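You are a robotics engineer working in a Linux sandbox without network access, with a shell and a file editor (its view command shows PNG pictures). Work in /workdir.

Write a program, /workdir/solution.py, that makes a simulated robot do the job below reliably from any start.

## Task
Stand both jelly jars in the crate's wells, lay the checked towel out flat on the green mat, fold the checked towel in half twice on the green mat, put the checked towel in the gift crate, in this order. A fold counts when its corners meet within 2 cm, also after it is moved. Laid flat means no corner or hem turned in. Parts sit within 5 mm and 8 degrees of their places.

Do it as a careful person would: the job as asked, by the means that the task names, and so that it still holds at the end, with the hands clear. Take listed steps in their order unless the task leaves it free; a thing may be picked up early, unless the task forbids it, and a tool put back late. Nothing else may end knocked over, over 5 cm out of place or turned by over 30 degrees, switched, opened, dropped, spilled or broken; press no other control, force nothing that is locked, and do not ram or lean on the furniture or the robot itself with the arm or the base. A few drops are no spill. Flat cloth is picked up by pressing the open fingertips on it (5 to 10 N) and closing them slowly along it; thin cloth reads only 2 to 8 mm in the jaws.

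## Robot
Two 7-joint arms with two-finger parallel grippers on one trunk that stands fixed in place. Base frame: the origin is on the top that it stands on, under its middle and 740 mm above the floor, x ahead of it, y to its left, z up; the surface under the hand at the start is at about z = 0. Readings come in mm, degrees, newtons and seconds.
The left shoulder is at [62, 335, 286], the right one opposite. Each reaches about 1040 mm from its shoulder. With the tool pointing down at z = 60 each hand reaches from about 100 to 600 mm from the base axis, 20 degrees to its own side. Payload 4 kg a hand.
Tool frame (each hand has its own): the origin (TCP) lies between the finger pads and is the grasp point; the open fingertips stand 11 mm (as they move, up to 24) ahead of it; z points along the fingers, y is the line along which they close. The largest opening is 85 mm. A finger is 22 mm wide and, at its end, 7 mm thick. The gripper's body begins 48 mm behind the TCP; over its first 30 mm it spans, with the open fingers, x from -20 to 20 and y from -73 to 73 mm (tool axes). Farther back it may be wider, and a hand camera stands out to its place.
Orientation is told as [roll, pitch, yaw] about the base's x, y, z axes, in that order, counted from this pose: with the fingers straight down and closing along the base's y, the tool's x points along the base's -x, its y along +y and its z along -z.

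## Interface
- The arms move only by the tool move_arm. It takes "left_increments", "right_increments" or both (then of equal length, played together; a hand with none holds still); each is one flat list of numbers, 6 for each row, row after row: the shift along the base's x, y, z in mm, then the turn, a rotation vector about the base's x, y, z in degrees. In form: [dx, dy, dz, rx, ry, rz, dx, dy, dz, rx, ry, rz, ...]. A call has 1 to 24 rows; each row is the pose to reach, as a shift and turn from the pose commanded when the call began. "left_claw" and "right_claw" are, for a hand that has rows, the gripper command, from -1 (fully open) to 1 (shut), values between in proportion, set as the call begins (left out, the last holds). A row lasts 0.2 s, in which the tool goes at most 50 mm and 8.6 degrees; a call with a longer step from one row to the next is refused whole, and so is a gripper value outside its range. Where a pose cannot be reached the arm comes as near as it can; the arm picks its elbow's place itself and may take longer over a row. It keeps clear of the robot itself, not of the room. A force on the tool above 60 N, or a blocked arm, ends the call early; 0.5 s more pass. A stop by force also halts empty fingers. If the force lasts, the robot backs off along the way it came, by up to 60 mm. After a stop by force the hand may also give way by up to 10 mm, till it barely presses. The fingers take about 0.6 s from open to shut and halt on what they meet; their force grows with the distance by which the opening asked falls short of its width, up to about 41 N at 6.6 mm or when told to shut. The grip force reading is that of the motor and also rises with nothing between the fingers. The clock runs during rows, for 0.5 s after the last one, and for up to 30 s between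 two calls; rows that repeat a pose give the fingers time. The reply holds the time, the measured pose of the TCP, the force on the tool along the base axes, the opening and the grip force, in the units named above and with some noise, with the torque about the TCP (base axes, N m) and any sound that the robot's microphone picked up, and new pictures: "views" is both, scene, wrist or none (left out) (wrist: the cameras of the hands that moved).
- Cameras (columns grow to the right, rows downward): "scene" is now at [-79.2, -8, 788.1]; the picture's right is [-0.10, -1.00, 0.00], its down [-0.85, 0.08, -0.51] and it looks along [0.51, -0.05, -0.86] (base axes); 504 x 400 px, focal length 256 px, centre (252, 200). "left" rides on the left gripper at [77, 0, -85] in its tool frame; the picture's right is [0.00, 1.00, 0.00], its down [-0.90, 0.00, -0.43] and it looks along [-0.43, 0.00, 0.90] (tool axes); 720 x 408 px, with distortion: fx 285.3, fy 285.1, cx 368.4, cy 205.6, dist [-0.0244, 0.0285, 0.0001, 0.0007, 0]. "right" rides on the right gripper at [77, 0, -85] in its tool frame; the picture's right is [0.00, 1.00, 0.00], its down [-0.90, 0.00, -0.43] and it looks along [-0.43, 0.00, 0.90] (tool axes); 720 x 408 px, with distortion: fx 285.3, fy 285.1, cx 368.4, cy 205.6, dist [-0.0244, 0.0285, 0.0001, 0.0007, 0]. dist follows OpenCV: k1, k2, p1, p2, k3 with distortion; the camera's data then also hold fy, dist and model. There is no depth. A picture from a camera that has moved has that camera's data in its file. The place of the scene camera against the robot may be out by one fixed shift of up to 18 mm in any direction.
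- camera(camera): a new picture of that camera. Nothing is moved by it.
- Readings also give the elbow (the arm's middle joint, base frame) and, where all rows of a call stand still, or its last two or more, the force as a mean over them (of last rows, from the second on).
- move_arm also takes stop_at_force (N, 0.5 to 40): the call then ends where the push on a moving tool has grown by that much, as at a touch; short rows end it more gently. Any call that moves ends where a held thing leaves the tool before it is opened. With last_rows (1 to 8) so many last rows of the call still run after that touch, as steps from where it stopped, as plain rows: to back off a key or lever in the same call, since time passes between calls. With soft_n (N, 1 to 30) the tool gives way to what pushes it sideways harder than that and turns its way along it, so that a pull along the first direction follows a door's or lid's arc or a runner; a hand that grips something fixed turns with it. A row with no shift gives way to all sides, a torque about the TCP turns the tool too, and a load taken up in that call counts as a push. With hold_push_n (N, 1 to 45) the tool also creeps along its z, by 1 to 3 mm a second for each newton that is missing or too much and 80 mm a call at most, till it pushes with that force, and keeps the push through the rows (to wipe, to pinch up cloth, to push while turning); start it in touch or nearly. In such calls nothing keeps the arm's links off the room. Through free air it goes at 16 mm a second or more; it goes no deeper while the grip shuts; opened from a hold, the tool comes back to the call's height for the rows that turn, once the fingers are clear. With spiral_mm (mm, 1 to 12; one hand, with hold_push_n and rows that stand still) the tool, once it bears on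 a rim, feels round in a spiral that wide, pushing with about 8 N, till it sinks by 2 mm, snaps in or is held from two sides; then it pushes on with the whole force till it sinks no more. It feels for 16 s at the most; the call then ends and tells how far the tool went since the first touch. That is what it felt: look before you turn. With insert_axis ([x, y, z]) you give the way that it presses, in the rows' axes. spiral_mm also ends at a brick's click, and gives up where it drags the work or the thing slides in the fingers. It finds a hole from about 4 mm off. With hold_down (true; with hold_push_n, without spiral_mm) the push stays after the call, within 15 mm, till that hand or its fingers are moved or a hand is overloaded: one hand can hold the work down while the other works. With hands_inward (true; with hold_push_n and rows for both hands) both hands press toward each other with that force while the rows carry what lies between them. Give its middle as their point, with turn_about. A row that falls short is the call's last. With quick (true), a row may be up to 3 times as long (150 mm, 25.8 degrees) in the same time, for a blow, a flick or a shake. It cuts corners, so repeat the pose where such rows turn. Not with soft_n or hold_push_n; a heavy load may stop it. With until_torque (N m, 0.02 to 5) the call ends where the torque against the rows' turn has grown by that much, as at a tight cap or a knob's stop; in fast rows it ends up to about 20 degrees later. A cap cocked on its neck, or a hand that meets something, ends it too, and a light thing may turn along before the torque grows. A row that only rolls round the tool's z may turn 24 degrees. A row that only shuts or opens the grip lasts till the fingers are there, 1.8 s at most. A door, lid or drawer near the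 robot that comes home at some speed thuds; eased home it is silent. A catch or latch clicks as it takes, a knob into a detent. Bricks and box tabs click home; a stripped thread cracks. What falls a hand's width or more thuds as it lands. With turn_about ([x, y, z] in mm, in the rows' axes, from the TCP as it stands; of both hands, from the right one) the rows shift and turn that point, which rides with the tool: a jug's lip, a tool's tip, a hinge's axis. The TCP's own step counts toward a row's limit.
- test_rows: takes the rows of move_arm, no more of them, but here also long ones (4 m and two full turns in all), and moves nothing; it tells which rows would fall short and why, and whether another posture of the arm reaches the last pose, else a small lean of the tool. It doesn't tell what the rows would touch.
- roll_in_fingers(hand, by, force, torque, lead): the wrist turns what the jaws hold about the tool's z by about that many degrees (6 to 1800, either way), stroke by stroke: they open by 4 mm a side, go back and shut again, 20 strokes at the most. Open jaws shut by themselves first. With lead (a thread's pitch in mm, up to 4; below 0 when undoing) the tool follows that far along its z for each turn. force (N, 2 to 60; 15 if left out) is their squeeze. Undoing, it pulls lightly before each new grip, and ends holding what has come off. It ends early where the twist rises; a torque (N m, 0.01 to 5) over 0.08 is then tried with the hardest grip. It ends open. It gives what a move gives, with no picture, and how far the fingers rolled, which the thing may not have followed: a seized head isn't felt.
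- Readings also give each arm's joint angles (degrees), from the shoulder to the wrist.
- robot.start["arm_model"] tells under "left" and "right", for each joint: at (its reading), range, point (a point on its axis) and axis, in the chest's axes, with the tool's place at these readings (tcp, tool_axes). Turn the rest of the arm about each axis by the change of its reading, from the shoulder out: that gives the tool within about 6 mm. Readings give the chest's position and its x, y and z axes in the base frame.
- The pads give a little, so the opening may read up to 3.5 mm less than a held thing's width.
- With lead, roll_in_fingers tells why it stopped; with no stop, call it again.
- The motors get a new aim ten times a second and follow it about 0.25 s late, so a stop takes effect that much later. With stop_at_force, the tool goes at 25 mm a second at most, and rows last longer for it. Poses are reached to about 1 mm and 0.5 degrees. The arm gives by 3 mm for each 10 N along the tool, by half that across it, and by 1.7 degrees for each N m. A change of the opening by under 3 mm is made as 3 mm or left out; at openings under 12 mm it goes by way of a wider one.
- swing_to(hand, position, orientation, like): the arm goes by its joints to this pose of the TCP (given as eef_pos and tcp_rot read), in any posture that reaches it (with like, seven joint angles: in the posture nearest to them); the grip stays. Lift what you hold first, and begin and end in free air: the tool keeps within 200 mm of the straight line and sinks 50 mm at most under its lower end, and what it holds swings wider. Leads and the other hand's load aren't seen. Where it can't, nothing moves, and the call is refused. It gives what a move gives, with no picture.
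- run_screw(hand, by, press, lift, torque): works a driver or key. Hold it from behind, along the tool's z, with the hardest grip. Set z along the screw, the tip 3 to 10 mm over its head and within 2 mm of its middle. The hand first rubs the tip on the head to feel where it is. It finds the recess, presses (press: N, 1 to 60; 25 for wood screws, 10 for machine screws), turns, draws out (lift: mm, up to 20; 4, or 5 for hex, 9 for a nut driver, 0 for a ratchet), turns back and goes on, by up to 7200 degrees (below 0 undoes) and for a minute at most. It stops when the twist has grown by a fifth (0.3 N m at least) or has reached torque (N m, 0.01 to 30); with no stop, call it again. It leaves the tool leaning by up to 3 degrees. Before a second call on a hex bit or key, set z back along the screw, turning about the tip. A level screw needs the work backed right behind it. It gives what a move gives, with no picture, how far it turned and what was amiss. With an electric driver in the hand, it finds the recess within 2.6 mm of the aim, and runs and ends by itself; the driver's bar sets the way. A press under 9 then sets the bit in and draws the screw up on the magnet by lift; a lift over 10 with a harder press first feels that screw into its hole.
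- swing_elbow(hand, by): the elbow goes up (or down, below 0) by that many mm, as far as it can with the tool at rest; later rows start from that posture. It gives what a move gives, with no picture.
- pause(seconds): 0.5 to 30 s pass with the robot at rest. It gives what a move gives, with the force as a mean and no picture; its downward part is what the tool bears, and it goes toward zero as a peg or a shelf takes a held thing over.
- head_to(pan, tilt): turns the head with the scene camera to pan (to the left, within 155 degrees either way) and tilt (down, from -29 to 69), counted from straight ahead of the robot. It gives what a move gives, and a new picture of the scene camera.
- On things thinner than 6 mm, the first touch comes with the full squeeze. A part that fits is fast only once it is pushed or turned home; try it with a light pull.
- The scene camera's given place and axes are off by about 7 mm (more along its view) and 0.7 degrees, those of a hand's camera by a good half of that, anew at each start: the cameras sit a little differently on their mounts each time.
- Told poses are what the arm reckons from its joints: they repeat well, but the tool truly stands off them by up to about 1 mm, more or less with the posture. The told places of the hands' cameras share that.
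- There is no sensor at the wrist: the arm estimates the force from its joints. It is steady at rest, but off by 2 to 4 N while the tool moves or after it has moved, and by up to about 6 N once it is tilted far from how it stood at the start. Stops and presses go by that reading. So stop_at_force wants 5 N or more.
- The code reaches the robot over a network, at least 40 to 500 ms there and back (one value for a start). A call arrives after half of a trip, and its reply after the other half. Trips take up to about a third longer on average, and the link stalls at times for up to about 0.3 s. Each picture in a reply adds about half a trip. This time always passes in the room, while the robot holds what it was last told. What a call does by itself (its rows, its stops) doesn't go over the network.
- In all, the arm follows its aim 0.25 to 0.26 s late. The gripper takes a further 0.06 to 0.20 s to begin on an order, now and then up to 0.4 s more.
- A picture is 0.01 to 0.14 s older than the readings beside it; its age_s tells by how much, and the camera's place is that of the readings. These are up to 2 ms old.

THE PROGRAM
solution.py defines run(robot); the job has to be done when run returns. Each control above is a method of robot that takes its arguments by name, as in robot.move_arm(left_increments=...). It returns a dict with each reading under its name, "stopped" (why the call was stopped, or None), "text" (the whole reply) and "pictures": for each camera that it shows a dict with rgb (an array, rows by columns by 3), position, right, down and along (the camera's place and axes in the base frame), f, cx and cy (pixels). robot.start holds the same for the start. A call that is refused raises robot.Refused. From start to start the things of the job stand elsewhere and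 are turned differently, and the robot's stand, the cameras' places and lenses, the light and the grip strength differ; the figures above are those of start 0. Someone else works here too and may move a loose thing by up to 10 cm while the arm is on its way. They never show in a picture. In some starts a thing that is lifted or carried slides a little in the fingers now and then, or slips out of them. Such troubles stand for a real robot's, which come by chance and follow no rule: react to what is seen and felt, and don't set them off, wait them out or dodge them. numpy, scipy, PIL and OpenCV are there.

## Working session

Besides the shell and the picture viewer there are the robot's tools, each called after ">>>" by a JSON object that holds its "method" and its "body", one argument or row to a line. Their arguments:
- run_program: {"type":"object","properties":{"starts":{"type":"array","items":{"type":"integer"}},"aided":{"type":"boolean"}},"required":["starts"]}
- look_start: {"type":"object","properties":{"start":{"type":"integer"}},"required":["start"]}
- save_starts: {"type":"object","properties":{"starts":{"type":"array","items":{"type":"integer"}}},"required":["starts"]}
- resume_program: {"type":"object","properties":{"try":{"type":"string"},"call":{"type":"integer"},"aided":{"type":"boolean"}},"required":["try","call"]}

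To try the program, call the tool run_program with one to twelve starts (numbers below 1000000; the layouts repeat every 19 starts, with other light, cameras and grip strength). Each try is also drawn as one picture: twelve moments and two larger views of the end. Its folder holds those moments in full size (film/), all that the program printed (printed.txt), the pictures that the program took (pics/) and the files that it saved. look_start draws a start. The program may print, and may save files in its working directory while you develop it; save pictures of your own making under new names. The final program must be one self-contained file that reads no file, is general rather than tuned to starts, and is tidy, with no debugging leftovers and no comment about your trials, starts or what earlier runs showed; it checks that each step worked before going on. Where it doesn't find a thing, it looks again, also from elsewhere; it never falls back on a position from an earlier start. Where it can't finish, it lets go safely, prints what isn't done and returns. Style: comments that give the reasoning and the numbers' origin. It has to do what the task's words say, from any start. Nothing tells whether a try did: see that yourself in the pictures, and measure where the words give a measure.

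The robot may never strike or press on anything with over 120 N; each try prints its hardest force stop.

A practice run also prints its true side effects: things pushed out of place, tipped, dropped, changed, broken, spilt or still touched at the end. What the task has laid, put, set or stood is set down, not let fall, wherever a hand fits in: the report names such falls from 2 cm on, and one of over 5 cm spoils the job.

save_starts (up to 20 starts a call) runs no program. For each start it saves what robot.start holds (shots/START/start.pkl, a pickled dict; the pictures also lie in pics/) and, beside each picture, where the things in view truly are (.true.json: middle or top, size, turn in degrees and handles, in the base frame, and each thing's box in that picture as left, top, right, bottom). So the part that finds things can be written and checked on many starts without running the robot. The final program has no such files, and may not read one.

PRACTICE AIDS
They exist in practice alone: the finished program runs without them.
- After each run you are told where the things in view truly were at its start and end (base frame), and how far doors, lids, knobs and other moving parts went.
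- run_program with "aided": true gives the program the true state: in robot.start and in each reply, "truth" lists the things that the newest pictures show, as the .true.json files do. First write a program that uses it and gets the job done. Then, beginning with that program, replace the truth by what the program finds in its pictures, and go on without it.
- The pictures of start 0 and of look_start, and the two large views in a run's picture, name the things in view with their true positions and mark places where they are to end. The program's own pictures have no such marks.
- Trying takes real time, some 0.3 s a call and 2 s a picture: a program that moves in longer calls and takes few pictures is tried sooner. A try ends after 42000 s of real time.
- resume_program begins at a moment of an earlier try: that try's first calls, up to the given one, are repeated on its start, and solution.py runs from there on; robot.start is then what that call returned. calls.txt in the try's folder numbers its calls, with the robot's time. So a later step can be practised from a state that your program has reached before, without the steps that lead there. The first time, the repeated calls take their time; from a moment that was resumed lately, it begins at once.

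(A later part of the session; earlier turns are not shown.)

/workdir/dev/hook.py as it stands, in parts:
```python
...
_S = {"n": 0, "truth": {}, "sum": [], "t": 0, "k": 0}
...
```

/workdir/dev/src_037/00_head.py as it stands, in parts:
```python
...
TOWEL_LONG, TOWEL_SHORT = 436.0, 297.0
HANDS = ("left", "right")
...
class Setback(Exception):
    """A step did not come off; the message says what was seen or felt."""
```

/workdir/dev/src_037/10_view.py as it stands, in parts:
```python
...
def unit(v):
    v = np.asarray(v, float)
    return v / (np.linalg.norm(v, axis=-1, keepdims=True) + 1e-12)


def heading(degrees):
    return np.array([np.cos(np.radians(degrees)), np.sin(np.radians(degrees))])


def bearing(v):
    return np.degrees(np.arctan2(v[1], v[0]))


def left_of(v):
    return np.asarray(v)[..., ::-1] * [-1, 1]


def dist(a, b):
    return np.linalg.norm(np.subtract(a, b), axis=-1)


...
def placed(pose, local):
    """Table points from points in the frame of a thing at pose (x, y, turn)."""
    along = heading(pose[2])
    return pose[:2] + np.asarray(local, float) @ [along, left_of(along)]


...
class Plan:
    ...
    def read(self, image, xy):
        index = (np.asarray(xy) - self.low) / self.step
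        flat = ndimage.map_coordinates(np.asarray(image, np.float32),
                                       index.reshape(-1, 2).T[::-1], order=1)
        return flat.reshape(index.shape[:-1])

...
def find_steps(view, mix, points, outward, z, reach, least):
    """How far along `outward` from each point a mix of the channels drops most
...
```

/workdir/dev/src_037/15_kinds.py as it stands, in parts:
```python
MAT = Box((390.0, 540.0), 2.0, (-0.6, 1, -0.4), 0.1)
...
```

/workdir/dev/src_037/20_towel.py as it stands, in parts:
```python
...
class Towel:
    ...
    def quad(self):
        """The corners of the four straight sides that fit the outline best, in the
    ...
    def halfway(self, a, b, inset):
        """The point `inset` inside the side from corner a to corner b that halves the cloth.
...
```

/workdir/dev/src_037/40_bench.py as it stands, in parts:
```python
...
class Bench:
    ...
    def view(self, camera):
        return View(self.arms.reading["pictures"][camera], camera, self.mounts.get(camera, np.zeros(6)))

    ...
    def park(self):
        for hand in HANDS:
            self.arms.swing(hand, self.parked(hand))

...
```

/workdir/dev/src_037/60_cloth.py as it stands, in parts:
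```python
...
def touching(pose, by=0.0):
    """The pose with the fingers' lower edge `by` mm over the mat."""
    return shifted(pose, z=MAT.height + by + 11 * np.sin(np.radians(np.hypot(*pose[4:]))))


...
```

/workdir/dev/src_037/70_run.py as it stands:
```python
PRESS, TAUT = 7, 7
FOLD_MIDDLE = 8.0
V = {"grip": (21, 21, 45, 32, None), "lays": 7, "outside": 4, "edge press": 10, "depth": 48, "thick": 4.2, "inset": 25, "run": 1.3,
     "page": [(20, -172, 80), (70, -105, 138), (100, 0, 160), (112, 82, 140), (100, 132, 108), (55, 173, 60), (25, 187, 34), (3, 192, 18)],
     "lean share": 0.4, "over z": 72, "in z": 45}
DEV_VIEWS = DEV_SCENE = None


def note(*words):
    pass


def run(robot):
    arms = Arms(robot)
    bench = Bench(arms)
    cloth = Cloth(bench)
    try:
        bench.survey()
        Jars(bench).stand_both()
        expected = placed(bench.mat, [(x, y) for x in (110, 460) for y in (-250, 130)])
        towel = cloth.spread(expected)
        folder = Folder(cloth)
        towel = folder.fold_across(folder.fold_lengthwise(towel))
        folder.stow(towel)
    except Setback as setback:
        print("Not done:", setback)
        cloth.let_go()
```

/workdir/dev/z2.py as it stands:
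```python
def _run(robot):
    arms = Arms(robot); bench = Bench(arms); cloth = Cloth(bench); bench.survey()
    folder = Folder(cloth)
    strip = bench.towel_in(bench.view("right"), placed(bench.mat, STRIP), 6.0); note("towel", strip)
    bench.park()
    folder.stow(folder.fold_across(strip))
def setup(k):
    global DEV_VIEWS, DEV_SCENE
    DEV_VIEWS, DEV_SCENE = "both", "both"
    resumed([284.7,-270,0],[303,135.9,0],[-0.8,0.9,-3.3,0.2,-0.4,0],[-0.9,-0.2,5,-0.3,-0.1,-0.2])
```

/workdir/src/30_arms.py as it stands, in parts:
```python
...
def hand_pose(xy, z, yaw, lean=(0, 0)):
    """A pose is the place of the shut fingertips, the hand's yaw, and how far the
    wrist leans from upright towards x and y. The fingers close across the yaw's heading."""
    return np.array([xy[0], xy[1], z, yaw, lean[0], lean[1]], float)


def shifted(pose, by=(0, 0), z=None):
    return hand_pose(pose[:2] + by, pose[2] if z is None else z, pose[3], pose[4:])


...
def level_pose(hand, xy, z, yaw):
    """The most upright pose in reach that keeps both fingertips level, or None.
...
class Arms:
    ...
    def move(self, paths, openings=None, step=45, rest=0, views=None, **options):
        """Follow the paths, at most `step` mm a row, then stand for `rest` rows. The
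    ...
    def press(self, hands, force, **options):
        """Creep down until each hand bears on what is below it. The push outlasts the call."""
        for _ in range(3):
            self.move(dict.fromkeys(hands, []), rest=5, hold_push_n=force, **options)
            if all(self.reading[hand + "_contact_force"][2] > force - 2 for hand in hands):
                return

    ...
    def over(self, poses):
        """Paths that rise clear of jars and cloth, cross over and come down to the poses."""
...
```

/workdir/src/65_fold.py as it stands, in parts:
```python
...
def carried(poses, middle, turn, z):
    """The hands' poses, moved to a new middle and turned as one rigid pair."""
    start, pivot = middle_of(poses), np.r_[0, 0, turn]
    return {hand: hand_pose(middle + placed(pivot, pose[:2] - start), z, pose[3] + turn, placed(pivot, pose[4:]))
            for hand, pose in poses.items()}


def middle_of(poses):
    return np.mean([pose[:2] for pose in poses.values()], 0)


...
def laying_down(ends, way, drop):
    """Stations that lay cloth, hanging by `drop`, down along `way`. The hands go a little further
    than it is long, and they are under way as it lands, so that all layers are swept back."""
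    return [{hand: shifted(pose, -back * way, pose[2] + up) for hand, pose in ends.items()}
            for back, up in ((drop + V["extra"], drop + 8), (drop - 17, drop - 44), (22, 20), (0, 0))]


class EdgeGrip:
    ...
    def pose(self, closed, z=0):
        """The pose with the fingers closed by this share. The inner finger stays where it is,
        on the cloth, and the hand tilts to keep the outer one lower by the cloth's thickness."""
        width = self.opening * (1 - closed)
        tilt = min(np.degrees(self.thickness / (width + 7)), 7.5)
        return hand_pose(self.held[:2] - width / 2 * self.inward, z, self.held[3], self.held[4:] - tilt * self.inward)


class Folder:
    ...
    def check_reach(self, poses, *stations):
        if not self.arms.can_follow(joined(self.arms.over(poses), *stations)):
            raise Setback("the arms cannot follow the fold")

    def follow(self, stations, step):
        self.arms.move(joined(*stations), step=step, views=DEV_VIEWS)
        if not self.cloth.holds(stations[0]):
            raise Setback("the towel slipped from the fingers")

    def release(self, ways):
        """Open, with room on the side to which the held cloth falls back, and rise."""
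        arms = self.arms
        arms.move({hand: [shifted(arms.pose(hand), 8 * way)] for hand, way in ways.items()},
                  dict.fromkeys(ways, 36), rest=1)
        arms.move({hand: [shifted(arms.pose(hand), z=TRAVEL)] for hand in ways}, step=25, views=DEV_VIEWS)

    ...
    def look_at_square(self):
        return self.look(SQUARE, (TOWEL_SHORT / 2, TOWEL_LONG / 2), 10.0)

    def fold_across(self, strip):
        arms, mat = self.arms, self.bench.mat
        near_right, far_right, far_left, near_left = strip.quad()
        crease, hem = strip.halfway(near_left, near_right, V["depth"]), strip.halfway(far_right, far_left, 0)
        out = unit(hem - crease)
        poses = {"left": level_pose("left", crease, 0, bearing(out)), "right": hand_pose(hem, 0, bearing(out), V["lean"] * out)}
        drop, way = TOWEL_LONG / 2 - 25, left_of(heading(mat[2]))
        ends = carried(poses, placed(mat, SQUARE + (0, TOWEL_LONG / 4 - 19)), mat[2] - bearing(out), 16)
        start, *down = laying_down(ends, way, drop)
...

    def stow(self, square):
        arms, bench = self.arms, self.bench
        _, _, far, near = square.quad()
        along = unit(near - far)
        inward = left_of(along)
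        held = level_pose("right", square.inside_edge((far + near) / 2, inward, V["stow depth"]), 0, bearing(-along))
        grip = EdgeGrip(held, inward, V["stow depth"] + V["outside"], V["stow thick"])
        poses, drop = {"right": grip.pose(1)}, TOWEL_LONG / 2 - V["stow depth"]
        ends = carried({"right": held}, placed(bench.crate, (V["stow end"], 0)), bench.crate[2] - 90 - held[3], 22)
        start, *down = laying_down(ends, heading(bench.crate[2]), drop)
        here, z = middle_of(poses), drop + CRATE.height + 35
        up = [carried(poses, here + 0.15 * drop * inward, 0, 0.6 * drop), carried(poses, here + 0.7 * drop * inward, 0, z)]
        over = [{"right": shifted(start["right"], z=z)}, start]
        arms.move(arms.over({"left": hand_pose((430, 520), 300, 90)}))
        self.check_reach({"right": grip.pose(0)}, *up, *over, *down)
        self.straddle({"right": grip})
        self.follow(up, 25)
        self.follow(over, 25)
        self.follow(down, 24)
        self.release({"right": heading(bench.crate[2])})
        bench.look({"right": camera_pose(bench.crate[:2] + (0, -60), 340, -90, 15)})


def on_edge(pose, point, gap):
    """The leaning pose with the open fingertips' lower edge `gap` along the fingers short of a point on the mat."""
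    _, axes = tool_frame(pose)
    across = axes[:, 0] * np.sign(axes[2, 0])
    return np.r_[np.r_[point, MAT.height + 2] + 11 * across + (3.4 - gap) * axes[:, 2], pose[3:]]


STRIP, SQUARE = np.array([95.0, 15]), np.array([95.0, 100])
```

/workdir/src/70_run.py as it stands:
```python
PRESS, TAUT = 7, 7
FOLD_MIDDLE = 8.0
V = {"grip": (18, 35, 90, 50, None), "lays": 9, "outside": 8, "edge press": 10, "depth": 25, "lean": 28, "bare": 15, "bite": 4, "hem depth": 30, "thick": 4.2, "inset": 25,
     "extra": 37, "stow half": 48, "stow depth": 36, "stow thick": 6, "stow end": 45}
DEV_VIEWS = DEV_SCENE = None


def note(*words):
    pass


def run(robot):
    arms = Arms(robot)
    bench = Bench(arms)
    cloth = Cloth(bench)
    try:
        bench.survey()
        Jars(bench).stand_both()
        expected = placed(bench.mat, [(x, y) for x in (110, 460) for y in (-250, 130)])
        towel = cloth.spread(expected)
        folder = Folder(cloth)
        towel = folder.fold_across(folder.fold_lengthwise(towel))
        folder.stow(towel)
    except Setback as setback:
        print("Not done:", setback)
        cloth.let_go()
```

```bash
cd /workdir && for r in runs/01[4-9]_* runs/02[0-9]_* runs/03[01]_*; do echo "== $r $(grep -oE '^def (fold[A-Z]?[12]|probe|page[a-z_]*|scoop[a-z_]*|turn_over|carry[a-z_]*)' $r/solution.py | cut -c5- | tr '\n' ' ')"; sed -n '/^def setup/,$p' $r/solution.py | grep -E "V\.update|V\[" | cut -c1-260 | head -2; grep -E "^TOWEL|^ +open" $r/log.txt | grep -oE "^TOWEL|d03.*" | tr '\n' ' ' | sed -E 's/d03 ([0-9]+) d12 ([0-9]+) d01 ([0-9]+) d23 ([0-9]+) dmax [0-9]+/[\1,\2,\3,\4]/g; s/TOWEL /T/g' | cut -c1-420; echo; done
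```

```text
== runs/014_start5 fold1 fold2 fold2 
    V.update({"open2": 56, "outside": 5, "a2": 65, "yaw2": 0, "press2": 10, "over2": 0, "lean2": 0, "end z2": 14, "release w2": 60, "tilt2": 4,
T[424,434,5,14] [424,434,5,14] [423,433,5,14] [420,429,8,14] [420,422,13,14] [410,414,18,14] [405,409,10,14] [264,286,34,15] [53,103,49,14] [18,114,108,11] [18,114,108,11] T[18,114,108,11] [18,114,108,11] [18,114,108,11] [18,114,108,11] [18,113,106,11] [17,111,105,9] [17,108,104,6] [36,67,31,29] [26,63,34,28] [32,23,24,22] [32,23,24,22] [32,23,24,22] T[32,23,24,22] 

== runs/015_start5 fold1 fold2 fold2 foldB1 foldB2 
    V.update({"inset": 25, "open1": 56, "lean1": 0,
T[426,427,282,278] [426,427,282,278] [383,389,293,284] [22,23,283,275] [9,11,290,294] T[9,11,290,294] 

== runs/016_start5 fold1 fold2 fold2 foldB1 foldB2 foldZ2 
    V.update({"inset": 25, "open1": 56, "lean1": 0,
T[9,11,290,294] [9,11,290,294] [6,5,290,290] [6,22,279,272] [6,28,272,262] [6,33,261,254] [18,33,290,258] [11,34,240,229] [11,34,218,205] [10,34,123,119] [10,38,102,100] [10,28,85,100] [10,28,85,100] T[10,28,85,100] [10,26,85,100] [10,24,89,97] [10,24,86,98] [10,15,86,89] [11,12,98,94] [4,16,95,97] [4,9,99,97] [8,12,91,83] [7,12,90,82] [8,13,90,81] [8,12,88,80] 

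== runs/017_start5 fold1 fold2 fold2 foldB1 foldB2 foldZ2 carry 
    V.update({"inset": 25, "open1": 56, "lean1": 0,
T[9,11,290,294] 

== runs/018_start0 

== runs/019_start5 fold1 fold2 fold2 foldB1 foldB2 foldZ2 carry 
    V.update({"inset": 25, "open1": 56, "lean1": 0,
T[9,11,290,294] [9,10,291,294] [9,9,290,292] [8,5,286,283] [8,7,276,275] [9,13,262,269] [52,327,267,243] 

== runs/020_start5 fold1 fold2 fold2 foldB1 foldB2 foldZ2 carry 
    V.update({"inset": 25, "open1": 56, "lean1": 0, "most tilt": 1.8, "parts": (.22, .45, .7, 1), "thick2": 2.8, "thick3": 5.2,
T[9,11,290,294] [9,11,290,294] [6,6,289,291] [5,10,279,275] [5,6,260,257] [5,6,253,250] [27,12,260,257] [29,11,181,201] [29,11,161,181] [29,12,15,29] [29,11,10,28] [35,17,19,28] [36,15,20,27] [36,8,14,23] T[36,8,14,23] [36,8,14,23] [36,8,12,25] [36,7,12,25] [36,8,14,24] [36,9,11,29] [52,12,44,32] [48,4,25,20] [55,7,19,31] [55,9,18,30] [55,8,18,30] [55,8,18,30] T[55,8,18,30] [55,8,18,30] [55,13,16,30] [55,14,15,29] 

== runs/021_start5 fold1 fold2 fold2 foldB1 foldB2 foldZ2 carry foldE1 foldE2 
    V.update({"inset": 25, "shift1": 6, "run": 1.3, "end z": 13, "shift2": 0, "hem in": 11, "crease in": 8, "lean2": 18, "crease lean": -6, "open2": 56, "press2": 8,
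T[426,427,282,278] [45,13,286,285] [40,16,289,287] [42,17,289,287] T[42,17,289,287] [55,229,189,39] [31,214,185,16] [30,214,185,18] T[31,215,186,17] 

== runs/022_start5 fold1 fold2 fold2 foldB1 foldB2 foldZ2 carry foldE1 foldE2 probe 
T[9,11,290,294] [19,25,246,285] [19,10,262,285] [20,61,208,280] [22,60,210,281] [37,80,171,276] [44,65,183,278] [41,116,134,274] 

== runs/023_start5 fold1 fold2 fold2 foldB1 foldB2 foldZ2 carry foldE1 foldE2 foldE1 foldE2 
    V.update({"inset": 25, "open1": 51, "run": 1.3, "end z": 13, "hem in": 1, "crease in": 8, "lean2": 14, "crease lean": -6, "open2": 51, "press2": 8,
T[426,427,282,278] [426,427,282,278] [426,427,282,278] [400,405,291,284] [384,390,291,284] [383,389,291,285] [22,14,285,280] [16,12,292,286] [16,11,292,286] T[16,11,292,286] [16,11,292,286] [16,11,292,286] [18,11,291,282] [18,12,291,283] [18,12,291,283] [18,12,291,283] [28,4,283,257] [33,9,281,242] [32,10,282,242] [41,134,159,48] [76,128,150,17] [77,128,150,16] T[77,128,150,16] [75,128,149,18] [72,128,149,22] [72,131

== runs/024_start5 fold1 fold2 fold2 foldB1 foldB2 foldZ2 carry foldE1 foldE2 foldE1 foldE2 probe 
    V.update({"inset": 25, "open1": 51, "run": 1.3, "end z": 13, "hem in": 36, "crease in": 8, "lean2": 6, "crease lean": -6, "open2": 51, "press2": 8, "tent": 65,
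T[16,11,292,286] [16,11,292,286] [17,12,293,286] [17,12,293,285] [17,12,292,284] [18,11,292,283] [17,11,289,282] [18,11,287,278] [17,11,284,275] [17,12,283,276] [17,12,283,276] [29,4,282,257] [32,5,281,246] [32,7,280,244] [91,96,180,41] [47,142,130,58] [53,135,138,18] [50,134,136,18] T[50,134,136,19] [52,135,138,19] [54,134,139,22] [54,135,139,23] [47,135,140,18] [50,131,139,18] [190,196,110,39] [174,197,51,35] [154,

== runs/025_start5 
T[426,427,282,278] [381,391,290,286] [18,16,283,277] [9,11,288,293] [10,11,288,293] [10,11,288,293] T[10,11,288,293] [11,11,288,293] [14,17,285,292] [16,25,276,293] [27,48,245,290] 

== runs/026_start5 
T[426,427,282,278] [383,389,291,284] [20,17,285,278] [9,10,288,293] [9,11,288,293] [9,11,288,293] T[9,11,288,293] [9,11,288,293] [10,16,281,293] [12,16,262,280] [11,16,243,264] [7,16,239,256] [16,16,244,255] [15,16,176,180] [15,16,55,61] [22,16,45,51] [27,16,6,43] T[27,16,6,43] [25,16,6,41] [29,16,6,45] [28,16,6,44] [29,13,6,42] [31,13,6,43] [32,13,17,41] [71,49,41,63] [117,55,38,55] [113,55,38,51] [114,55,38,52] T[1

== runs/027_start5 page_turn 
V.update({"elev": 58, "radius": 185, "end z": 18, "lean share": 0.4, "turn": 1})
        elevation = V["elev"] * np.sin(np.pi * part) ** 0.7 if part < 1 else 0
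T[426,427,282,278] [425,431,249,239] [424,428,7,28] [424,432,6,13] [425,432,6,12] [344,371,40,12] [190,213,16,12] [62,81,21,12] [62,79,21,12] 

== runs/028_start5 page_turn 
V.update({"elev": 58, "radius": 185, "end z": 18, "lean share": 0.4, "turn": 1})
        elevation = V["elev"] * np.sin(np.pi * part) ** 0.7 if part < 1 else 0
[425,432,6,12] [344,354,36,12] [195,209,8,12] [63,77,22,12] [19,20,9,10] [20,20,10,10] T[20,20,10,10] 

== runs/029_start5 page_turn 
V.update({"elev": 58, "radius": 185, "end z": 18, "lean share": 0.4, "turn": 1})
        elevation = V["elev"] * np.sin(np.pi * part) ** 0.7 if part < 1 else 0
T[20,20,10,10] [20,20,10,10] [21,20,9,9] [21,20,9,9] [20,19,9,9] [20,19,10,9] [21,18,10,9] [26,56,37,19] [26,32,19,5] [26,30,17,5] [26,30,17,5] T[26,30,17,5] 

== runs/030_start5 page_turn page_turn 
V.update({"elev": 58, "radius": 185, "end z": 18, "lean share": 0.4, "turn": 1})
        elevation = V["elev"] * np.sin(np.pi * part) ** 0.7 if part < 1 else 0
[158,192,37,12] [70,105,25,12] [19,19,21,11] [15,18,19,11] T[15,18,19,11] [14,19,19,11] [12,17,20,9] [11,17,21,8] [9,17,22,5] [8,21,26,4] [9,21,27,3] [10,22,33,25] [6,46,61,12] [5,47,61,12] [5,46,60,12] [5,46,60,12] 

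== runs/031_start5 
T[426,427,282,278] [425,432,247,239] [425,430,9,28] [429,429,9,9] [429,429,9,9] [110,98,16,9] [8,8,16,6] [8,8,15,5] T[8,8,15,5] [8,8,16,5] [6,10,13,6] [5,12,12,5] [13,19,14,7] [12,18,18,6] [19,22,10,7] [19,22,8,7] [19,22,8,7] 
```

```bash
cd /workdir && r=runs/023_start5; sed -E 's/ q\[[^]]*\]//g; s/\{[^}]*\}//; s/ F\[[^]]*\]//g' $r/log.txt | cut -c1-200 | sed -n '24,62p'; ls $r/p*.png | xargs -n1 basename | tr '\n' ' '
```

```text
13 foldE1.hang_and_lay t 294.8   l:[ 195.4 -181.9   13.2  180.1   -0.1    0.1] w2.5 r:[ 438.2 -182.1   13.1 -180.2    0.1   -0.1] w2.8
       open 0.5 top 30.0 own [[164, 10, 3], [456, 13, 6], [466, 15, 12], [180, 10, 5]] d03 16 d12 12 d01 292 d23 286 dmax 302
14 foldE1.hang_and_lay t 296.0   l:[ 195.5 -189.9   13.1  180.1   -0.1    0.1] w36.5 r:[ 438.6 -190.2   12.7 -180.2    0.1   -0.1] w35.5
       open 0.51 top 18.0 own [[164, 10, 3], [456, 14, 7], [466, 15, 12], [180, 9, 5]] d03 16 d12 11 d01 292 d23 286 dmax 302
15 foldE1.hang_and_lay t 297.2   l:[ 194.9 -189.6   70.8  180.1   -0.1    0.1] w36.5 r:[ 438.2 -189.9   70.5 -180.2   -0.    -0.1] w35.5
16 lookE1.look t 301.4   l:[316.9   0.7 211.7  89.8  -0.   20.2] w84.8 r:[ 465.1 -409.   239.6 -149.9    0.1    0.1] w84.8
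TOWEL 16 area 0.51 open 0.51 top 18.0 own [[164, 10, 3], [456, 14, 7], [466, 15, 12], [180, 9, 5]] d03 16 d12 11 d01 292 d23 286 dmax 302
NOTE quad [[172.0, -202.0], [465.0, -201.0], [469.0, 22.0], [160.0, 18.0]] sides [293.1 223.2 308.5 220.8] lacking [1.5 1.6 5.  9.7] area 1.016
NOTE midpoint [ 317.5 -176.8] shift -0.5 depth 21.7
NOTE midpoint [319.9  -4.9] shift -5.2 depth 25.9
17 test every row is in reach
18 hang_and_lay.slide t 306.8   l:[319.4  14.   52.9  89.7   0.4  13.9] w50.8 r:[ 317.5 -196.9   62.9 -270.5   -0.2   -6.1] w50.8
19 hang_and_lay.slide t 308.0   l:[318.9   4.9  11.4  89.1   0.1  13.8] w50.8
       open 0.51 top 18.0 own [[164, 10, 3], [456, 14, 7], [466, 15, 12], [180, 9, 5]] d03 16 d12 11 d01 292 d23 286 dmax 302
20 hang_and_lay.slide t 309.5   l:[319.9   3.8   5.9  89.1   0.1  13.8] w50.8
       open 0.51 top 18.0 own [[164, 10, 3], [456, 14, 7], [466, 15, 12], [180, 9, 5]] d03 16 d12 11 d01 292 d23 286 dmax 302
21 hang_and_lay.slide t 311.0   l:[319.2  -9.7   5.   89.1   0.1  13.8] w50.8
       open 0.5 top 18.0 own [[164, 10, 3], [455, 13, 7], [464, 14, 13], [182, 9, 5]] d03 18 d12 11 d01 291 d23 282 dmax 300
22 hang_and_lay.slide t 312.3   l:[319.4  -2.7  33.4  89.1   0.1  13.9] w50.8
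       open 0.5 top 17.0 own [[164, 10, 3], [455, 13, 7], [465, 13, 13], [182, 9, 5]] d03 18 d12 12 d01 291 d23 283 dmax 301
23 hang_and_lay.pinch3 t 313.1   l:[319.9  15.8  34.6  89.6  -0.1  14. ] w50.8 r:[ 317.8 -193.5   33.3 -270.5    0.2   -6.1] w50.8
24 hang_and_lay.pinch3 t 314.1   l:[318.8  11.3   9.6  89.7   0.4  13.8] w50.8 r:[ 317.4 -191.5    8.3 -270.5   -0.    -5.7] w50.8
       open 0.5 top 17.0 own [[164, 10, 3], [455, 13, 7], [465, 13, 13], [182, 9, 5]] d03 18 d12 12 d01 291 d23 283 dmax 301
25 hang_and_lay.pinch3 t 315.6   l:[319.3  10.4   4.   89.7   0.4  13.8] w50.8 r:[ 317.5 -190.6    3.5 -270.5    0.    -5.8] w50.8
       open 0.51 top 17.0 own [[164, 10, 3], [455, 13, 7], [465, 13, 13], [182, 9, 5]] d03 18 d12 12 d01 291 d23 283 dmax 301
26 hang_and_lay.pinch3 t 317.8   l:[321.3   8.9   5.9  89.9  -0.2  14.3] w22.0 r:[ 317.3 -190.4    4.9 -270.5    0.1   -5.7] w23.5
       open 0.49 top 23.0 own [[169, 12, 3], [452, 13, 10], [454, 15, 13], [197, 12, 5]] d03 28 d12 4 d01 283 d23 257 dmax 285
27 hang_and_lay.pinch3 t 324.3   l:[320.3   9.4   6.1  89.7   0.1  14.4] w3.5 r:[ 318.1 -189.9    5.2 -270.4   -0.1   -5.9] w3.5
       open 0.47 top 25.0 own [[170, 6, 3], [451, 8, 11], [445, 15, 10], [203, 8, 5]] d03 33 d12 9 d01 281 d23 242 dmax 281
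28 hang_and_lay.pinch3 t 325.9   l:[318.6   9.9  24.3  89.7   0.2  13.9] w2.0 r:[ 316.9 -190.8   25.6 -270.4    0.1   -5.8] w3.5
       open 0.47 top 43.0 own [[169, 4, 3], [451, 7, 11], [443, 13, 11], [201, 7, 5]] d03 32 d12 10 d01 282 d23 242 dmax 282
29 foldE2.hang_and_lay t 331.1   l:[ 252.8 -161.8  144.5  180.1  -14.3   -0. ] w2.0 r:[ 453.6 -160.9  144.4 -180.2    6.    -0.3] w3.5
       open 0.17 top 162.0 own [[287, -191, 3], [366, -54, 22], [250, -121, 25], [258, -168, 21]] d03 41 d12 134 d01 159 d23 48 dmax 159
30 foldE2.hang_and_lay t 334.1   l:[252.6  -4.1  17.2 180.  -13.8   0.5] w2.0 r:[ 452.5   -1.5   13.8 -179.7    6.     0.3] w4.0
       open 0.29 top 39.0 own [[315, -186, 3], [363, -44, 4], [256, -114, 3], [266, -128, 3]] d03 76 d12 128 d01 150 d23 17 dmax 150
31 foldE2.hang_and_lay t 335.3   l:[252.8   6.   13.7 180.  -13.7  -0.1] w36.0 r:[ 452.2    6.2   13.2 -179.7    6.     0.3] w36.0
       open 0.3 top 40.0 own [[314, -187, 3], [363, -45, 5], [255, -114, 3], [265, -127, 3]] d03 77 d12 128 d01 150 d23 16 dmax 150
32 foldE2.hang_and_lay t 336.5   l:[253.3   6.2  69.9 180.  -13.7   0. ] w36.0 r:[ 452.3    6.3   70.1 -179.7    6.     0.2] w36.0
33 lookE2.look t 339.7   l:[349.1 -49.8 162.2 180.1 -20.2   0.2] w85.2 r:[ 484.9 -369.9  240.2 -180.     0.1   -0.2] w85.2
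p002_look_left.png p002_look_right.png p007_pinch3_left.png p007_pinch3_right.png p008_pinch3_left.png p008_pinch3_right.png p009_pinch3_left.png p009_pinch3_right.png p010_pinch3_left.png p010_pinch3_right.png p011_pinch3_left.png p011_pinch3_right.png p012_hang_and_lay_left.png p012_hang_and_lay_right.png p013_hang_and_lay_left.png p013_hang_and_lay_right.png p014_hang_and_lay_left.png p014_hang_and_lay_right.png p016_look_left.png p016_look_right.png p019_slide_left.png p020_slide_left.png p021_slide_left.png p022_slide_left.png p024_pinch3_left.png p024_pinch3_right.png p025_pinch3_left.png p025_pinch3_right.png p026_pinch3_left.png p026_pinch3_right.png p027_pinch3_left.png p027_pinch3_right.png p028_pinch3_left.png p028_pinch3_right.png p029_hang_and_lay_left.png p029_hang_and_lay_right.png p030_hang_and_lay_left.png p030_hang_and_lay_right.png p031_hang_and_lay_left.png p031_hang_and_lay_right.png p033_look_left.png p033_look_right.png p038_straddle_left.png p038_straddle_right.png p039_straddle_left.png p039_straddle_right.png p040_straddle_left.png p040_straddle_right.png p041_straddle_left.png p041_straddle_right.png p042_straddle_left.png p042_straddle_right.png p044_carry_left.png p044_carry_right.png p045_carry_left.png p045_carry_right.png p046_carry_left.png p046_carry_right.png p047_releaseZ_left.png p047_releaseZ_right.png p048_releaseZ_left.png p048_releaseZ_right.png p049_releaseZ_left.png p049_releaseZ_right.png p050_look_left.png p050_look_right.png 
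```

```bash
cd /workdir && python3 - <<'EOF'
p='/workdir/src/65_fold.py'; s=open(p).read()
i=s.index('    def fold_across'); j=s.index('    def stow')
s=s[:i]+'''    def bare_bottom_hem(self, hem, out):
        arms = self.arms
        def leaning(lean, point, gap=0):
            return on_edge(hand_pose(hem, 0, bearing(out), lean * out), point, gap)
        contact = hem - V["contact"] * out
        arms.move(arms.over({"right": leaning(V["drag lean"], contact, 50)}), {"right": 51})
        arms.move({"right": [leaning(V["drag lean"], contact, 3)]}, step=25, rest=1)
        arms.press(["right"], V["drag press"], views=DEV_VIEWS)
        drag = V["drag"]
        for _ in range(3):
            contact = contact - drag * out
            arms.move({"right": [shifted(arms.pose("right"), -drag * out)]}, step=5, rest=2, views="wrist")
            outer = contact + 22 * out
            spots = outer + np.outer([-52, -48, -44, 44, 48, 52], left_of(out))
            shift, good = find_steps(self.bench.view("right"), (1, 0, 0), spots, np.tile(out, (6, 1)), MAT.height + 2, 14, 0.3)
            note("hem", outer, shift, good)
            drag = V["bite"] - np.median(shift[good]) if good.any() else 0
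            if drag < 2:
                break
        below = arms.pose("right")[2] - leaning(V["drag lean"], contact)[2]
        rock = [leaning(0.01, outer)] + [leaning(lean, outer) for lean in np.linspace(4, V["lean"], 5)]
        arms.move({"right": [shifted(pose, z=pose[2] + below) for pose in rock]}, rest=2, hold_push_n=PRESS + 1, views=DEV_VIEWS)

    def fold_across(self, strip):
        arms, mat = self.arms, self.bench.mat
        near_right, far_right, far_left, near_left = strip.quad()
        crease, hem = strip.halfway(near_left, near_right, V["depth"]), strip.halfway(far_right, far_left, 0)
        out = unit(hem - crease)
        poses = {"left": level_pose("left", crease, 0, bearing(out)), "right": hand_pose(hem - 22 * out, 0, bearing(out), V["lean"] * out)}
        drop, way = TOWEL_LONG / 2 - 25, left_of(heading(mat[2]))
        ends = carried(poses, placed(mat, SQUARE + (0, TOWEL_LONG / 4 - 19)), mat[2] - bearing(out), 16)
        start, *down = laying_down(ends, way, drop)
        self.check_reach(poses, start, *down)
        self.bare_bottom_hem(hem, out)
        arms.move(arms.over({"left": shifted(poses["left"], z=60)}), {"left": 51})
        arms.move({"left": [touching(poses["left"], 6)]}, step=35)
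        arms.press(HANDS, PRESS + 1, views=DEV_VIEWS)
        arms.move(dict.fromkeys(HANDS, []), dict.fromkeys(HANDS, 0), rest=4, hold_push_n=PRESS + 1, views=DEV_VIEWS)
        self.follow([{hand: shifted(arms.pose(hand), z=28) for hand in HANDS}], 15)
        poses = {hand: arms.pose(hand) for hand in HANDS}
        ends = carried(poses, middle_of(ends), mat[2] - bearing(out), 16)
        start, *down = laying_down(ends, way, drop)
        self.follow([{hand: shifted(pose, z=start[hand][2]) for hand, pose in poses.items()}, start], 25)
        DEV_CHECK(60)
        self.follow(down, 24)
        self.release(dict.fromkeys(HANDS, way))
        return self.look_at_square()

'''+s[j:]
open(p,'w').write(s)
p='/workdir/src/70_run.py'; s=open(p).read()
s=s.replace('"depth": 25, "lean": 28, "bare": 15, "bite": 4,','"depth": 18, "lean": 25, "bite": 5, "contact": 13, "drag": 16, "drag lean": -8, "drag press": 6,')
s=s.replace('def note(','def DEV_CHECK(limit):\n    pass\n\n\ndef note(')
open(p,'w').write(s)
EOF
cat >> dev/z2.py <<'EOF'
def DEV_CHECK(limit):
    c = np.array(_S["truth"]["checked towel"]["own_corners"], float)
    if dist(c[:, None], c).max() > limit: raise Setback("corners apart")
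EOF
dev/build.sh dev/z2.py; cat > dev/show.sh <<'EOF'
#!/bin/bash
cd /workdir; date; r=${1:-$(ls runs | tail -1)}; echo $r
sed -E 's/ q\[[^]]*\]//g; s/\{[^}]*\}//; s/ +/ /g; s/\[ /[/g; s/, /,/g' runs/$r/log.txt | grep -v -E "^ File|^ [~^ ]+$|test every|park.swing" | awk '!(/^ open/ && $0==last){print} /^ open/{last=$0}' | cut -c1-220
EOF
chmod +x dev/show.sh
```

```text
1649 solution.py
```

>>> {"method": "resume_program", "body": {
  "try": "039_start7",
  "call": 79,
  "aided": true
}}

```text
start 7: the program ran to its end; ended at 244 s after 13 calls; force stops 0; side effects: gift towel is still touched; picture: runs/041_start7/film.png
truly, at the start (base frame, mm): cactus jelly jar middle [473.0, 343.0, 41.0], turned 130.0 degrees; cactus jelly jar middle [281.0, 343.0, 41.0], turned -121.0 degrees; checked towel middle [612.0, -312.0, 19.0], its own corners [[735.0, -411.0, 16.0], [636.0, -414.0, 5.0], [522.0, -248.0, 1.0], [665.0, -242.0, 24.0]], 22% lying open; green mat top [285.0, -270.0, 2.0], turned 90.0 degrees; gift crate top [269.0, 135.0, 5.0], turned 90.0 degrees; gift crate middle [303.0, 135.0, 20.0], turned 90.0 degrees
truly, at the end (base frame, mm): cactus jelly jar middle [281.0, 343.0, 41.0], turned -121.0 degrees; checked towel middle [341.0, -306.0, 105.0], its own corners [[342.0, -240.0, 3.0], [427.0, -294.0, 19.0], [430.0, -307.0, 20.0], [373.0, -306.0, 3.0]], 12% lying open; green mat top [285.0, -270.0, 2.0], turned 90.0 degrees; gift crate top [269.0, 135.0, 5.0], turned 90.0 degrees
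0.49 | _run
    folder.stow(folder.fold_across(strip))
                ~~~~~~~~~~~~~~~~~~^^^^^^^
  File "solution.py", line 1482, in fold_across
    DEV_CHECK(60)
    ~~~~~~~~~^^^^
  File "solution.py", line 1649, in DEV_CHECK
    if dist(c[:, None], c).max() > limit: raise Setback("corners apart")
                                          ^^^^^^^^^^^^^^^^^^^^^^^^^^^^^^
<run_path>.Setback: corners apart
 | sim 244s wall 309s
```

```bash
cd /workdir && dev/show.sh
```

```text
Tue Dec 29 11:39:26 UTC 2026
041_start7
TOWEL 0 area 0.49 open 0.5 top 19.0 own [[447,-39,3],[451,-41,9],[451,-472,5],[444,-471,3]] d03 432 d12 431 d01 7 d23 7 dmax 433
3 fold_across.bare_bottom_hem t 220.7 r:[451.4 -255.5 51.2 -0.4 -7.8 0.4] F[0.1,0.0,3.0] w51.1
4 fold_across.bare_bottom_hem t 221.8 r:[458.1 -257.6 5.6 -0.5 -8.4 -0.1] F[-0.2,1.0,1.0] w51.1
5 bare_bottom_hem.press t 223.6 r:[459. -257.4 3.6 -0.5 -8.4 -0.2] F[-1.8,2.1,5.6] w51.1
6 fold_across.bare_bottom_hem t 225.5 r:[443.5 -256.8 3.1 -0.5 -8.6 -0.1] F[3.4,-0.5,2.6] w51.6
 open 0.49 top 18.0 own [[447,-39,3],[451,-42,10],[451,-470,5],[444,-470,3]] d03 431 d12 428 d01 9 d23 7 dmax 431
NOTE hem [453.5 -256.2] [1.3 0.4 -6.3 -7.2 -1.9 3.2] [False False False False False False]
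7 fold_across.bare_bottom_hem t 228.6 r:[442.3 -255.5 5. -0.9 25.1 -0.3] F[-0.5,1.7,9.1] w50.4
 open 0.49 top 18.0 own [[447,-40,3],[451,-44,10],[451,-469,5],[444,-469,3]] d03 429 d12 425 d01 9 d23 7 dmax 429
8 fold_across t 233.3 l:[332.4 -255.1 60.4 -0.8 -0. -0.3] F[0.0,-1.1,1.3] w51.1
9 fold_across t 234.3 l:[333.3 -255.2 8.2 -0.8 0.1 0.2] F[-0.1,-1.4,1.6] w51.1
10 fold_across.press t 236.0 l:[333.3 -255. 0.4 -0.8 0.1 0.1] F[-1.6,1.3,9.0] w52.1 r:[442.3 -255.6 4.9 -0.9 25.2 -0.3] F[-1.1,1.5,8.7] w50.4
11 fold_across t 240.0 l:[334.7 -255.7 4.1 -0.6 -0.2 0.4] F[-0.5,1.2,7.6] w3.6 r:[443.4 -254.1 7.5 -0.6 25. -0.1] F[-0.5,3.2,9.2] w2.4
 open 0.46 top 27.0 own [[436,-45,7],[439,-56,9],[445,-452,5],[436,-466,3]] d03 421 d12 396 d01 12 d23 17 dmax 421
12 fold_across t 241.1 l:[333.5 -254.5 22.9 -0.7 -0.1 0.3] F[0.2,1.2,-0.2] w1.9 r:[441.9 -256.1 23.5 -0.8 25.1 0. ] F[-1.7,1.0,-1.4] w2.4
 open 0.47 top 42.0 own [[437,-46,6],[440,-60,9],[445,-450,5],[437,-464,3]] d03 418 d12 390 d01 15 d23 16 dmax 418
13 fold_across t 244.3 l:[324.9 -310.5 217.4 -0. -3. 7.7] F[0.6,1.1,-0.4] w1.9 r:[434. -310.5 217.4 -0.2 25.4 0.2] F[-0.9,2.4,2.2] w2.4
 open 0.12 top 236.0 own [[342,-240,3],[428,-294,19],[432,-310,21],[373,-306,3]] d03 73 d12 17 d01 103 d23 62 dmax 115
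Traceback (most recent call last):
<run_path>.Setback: corners apart
```

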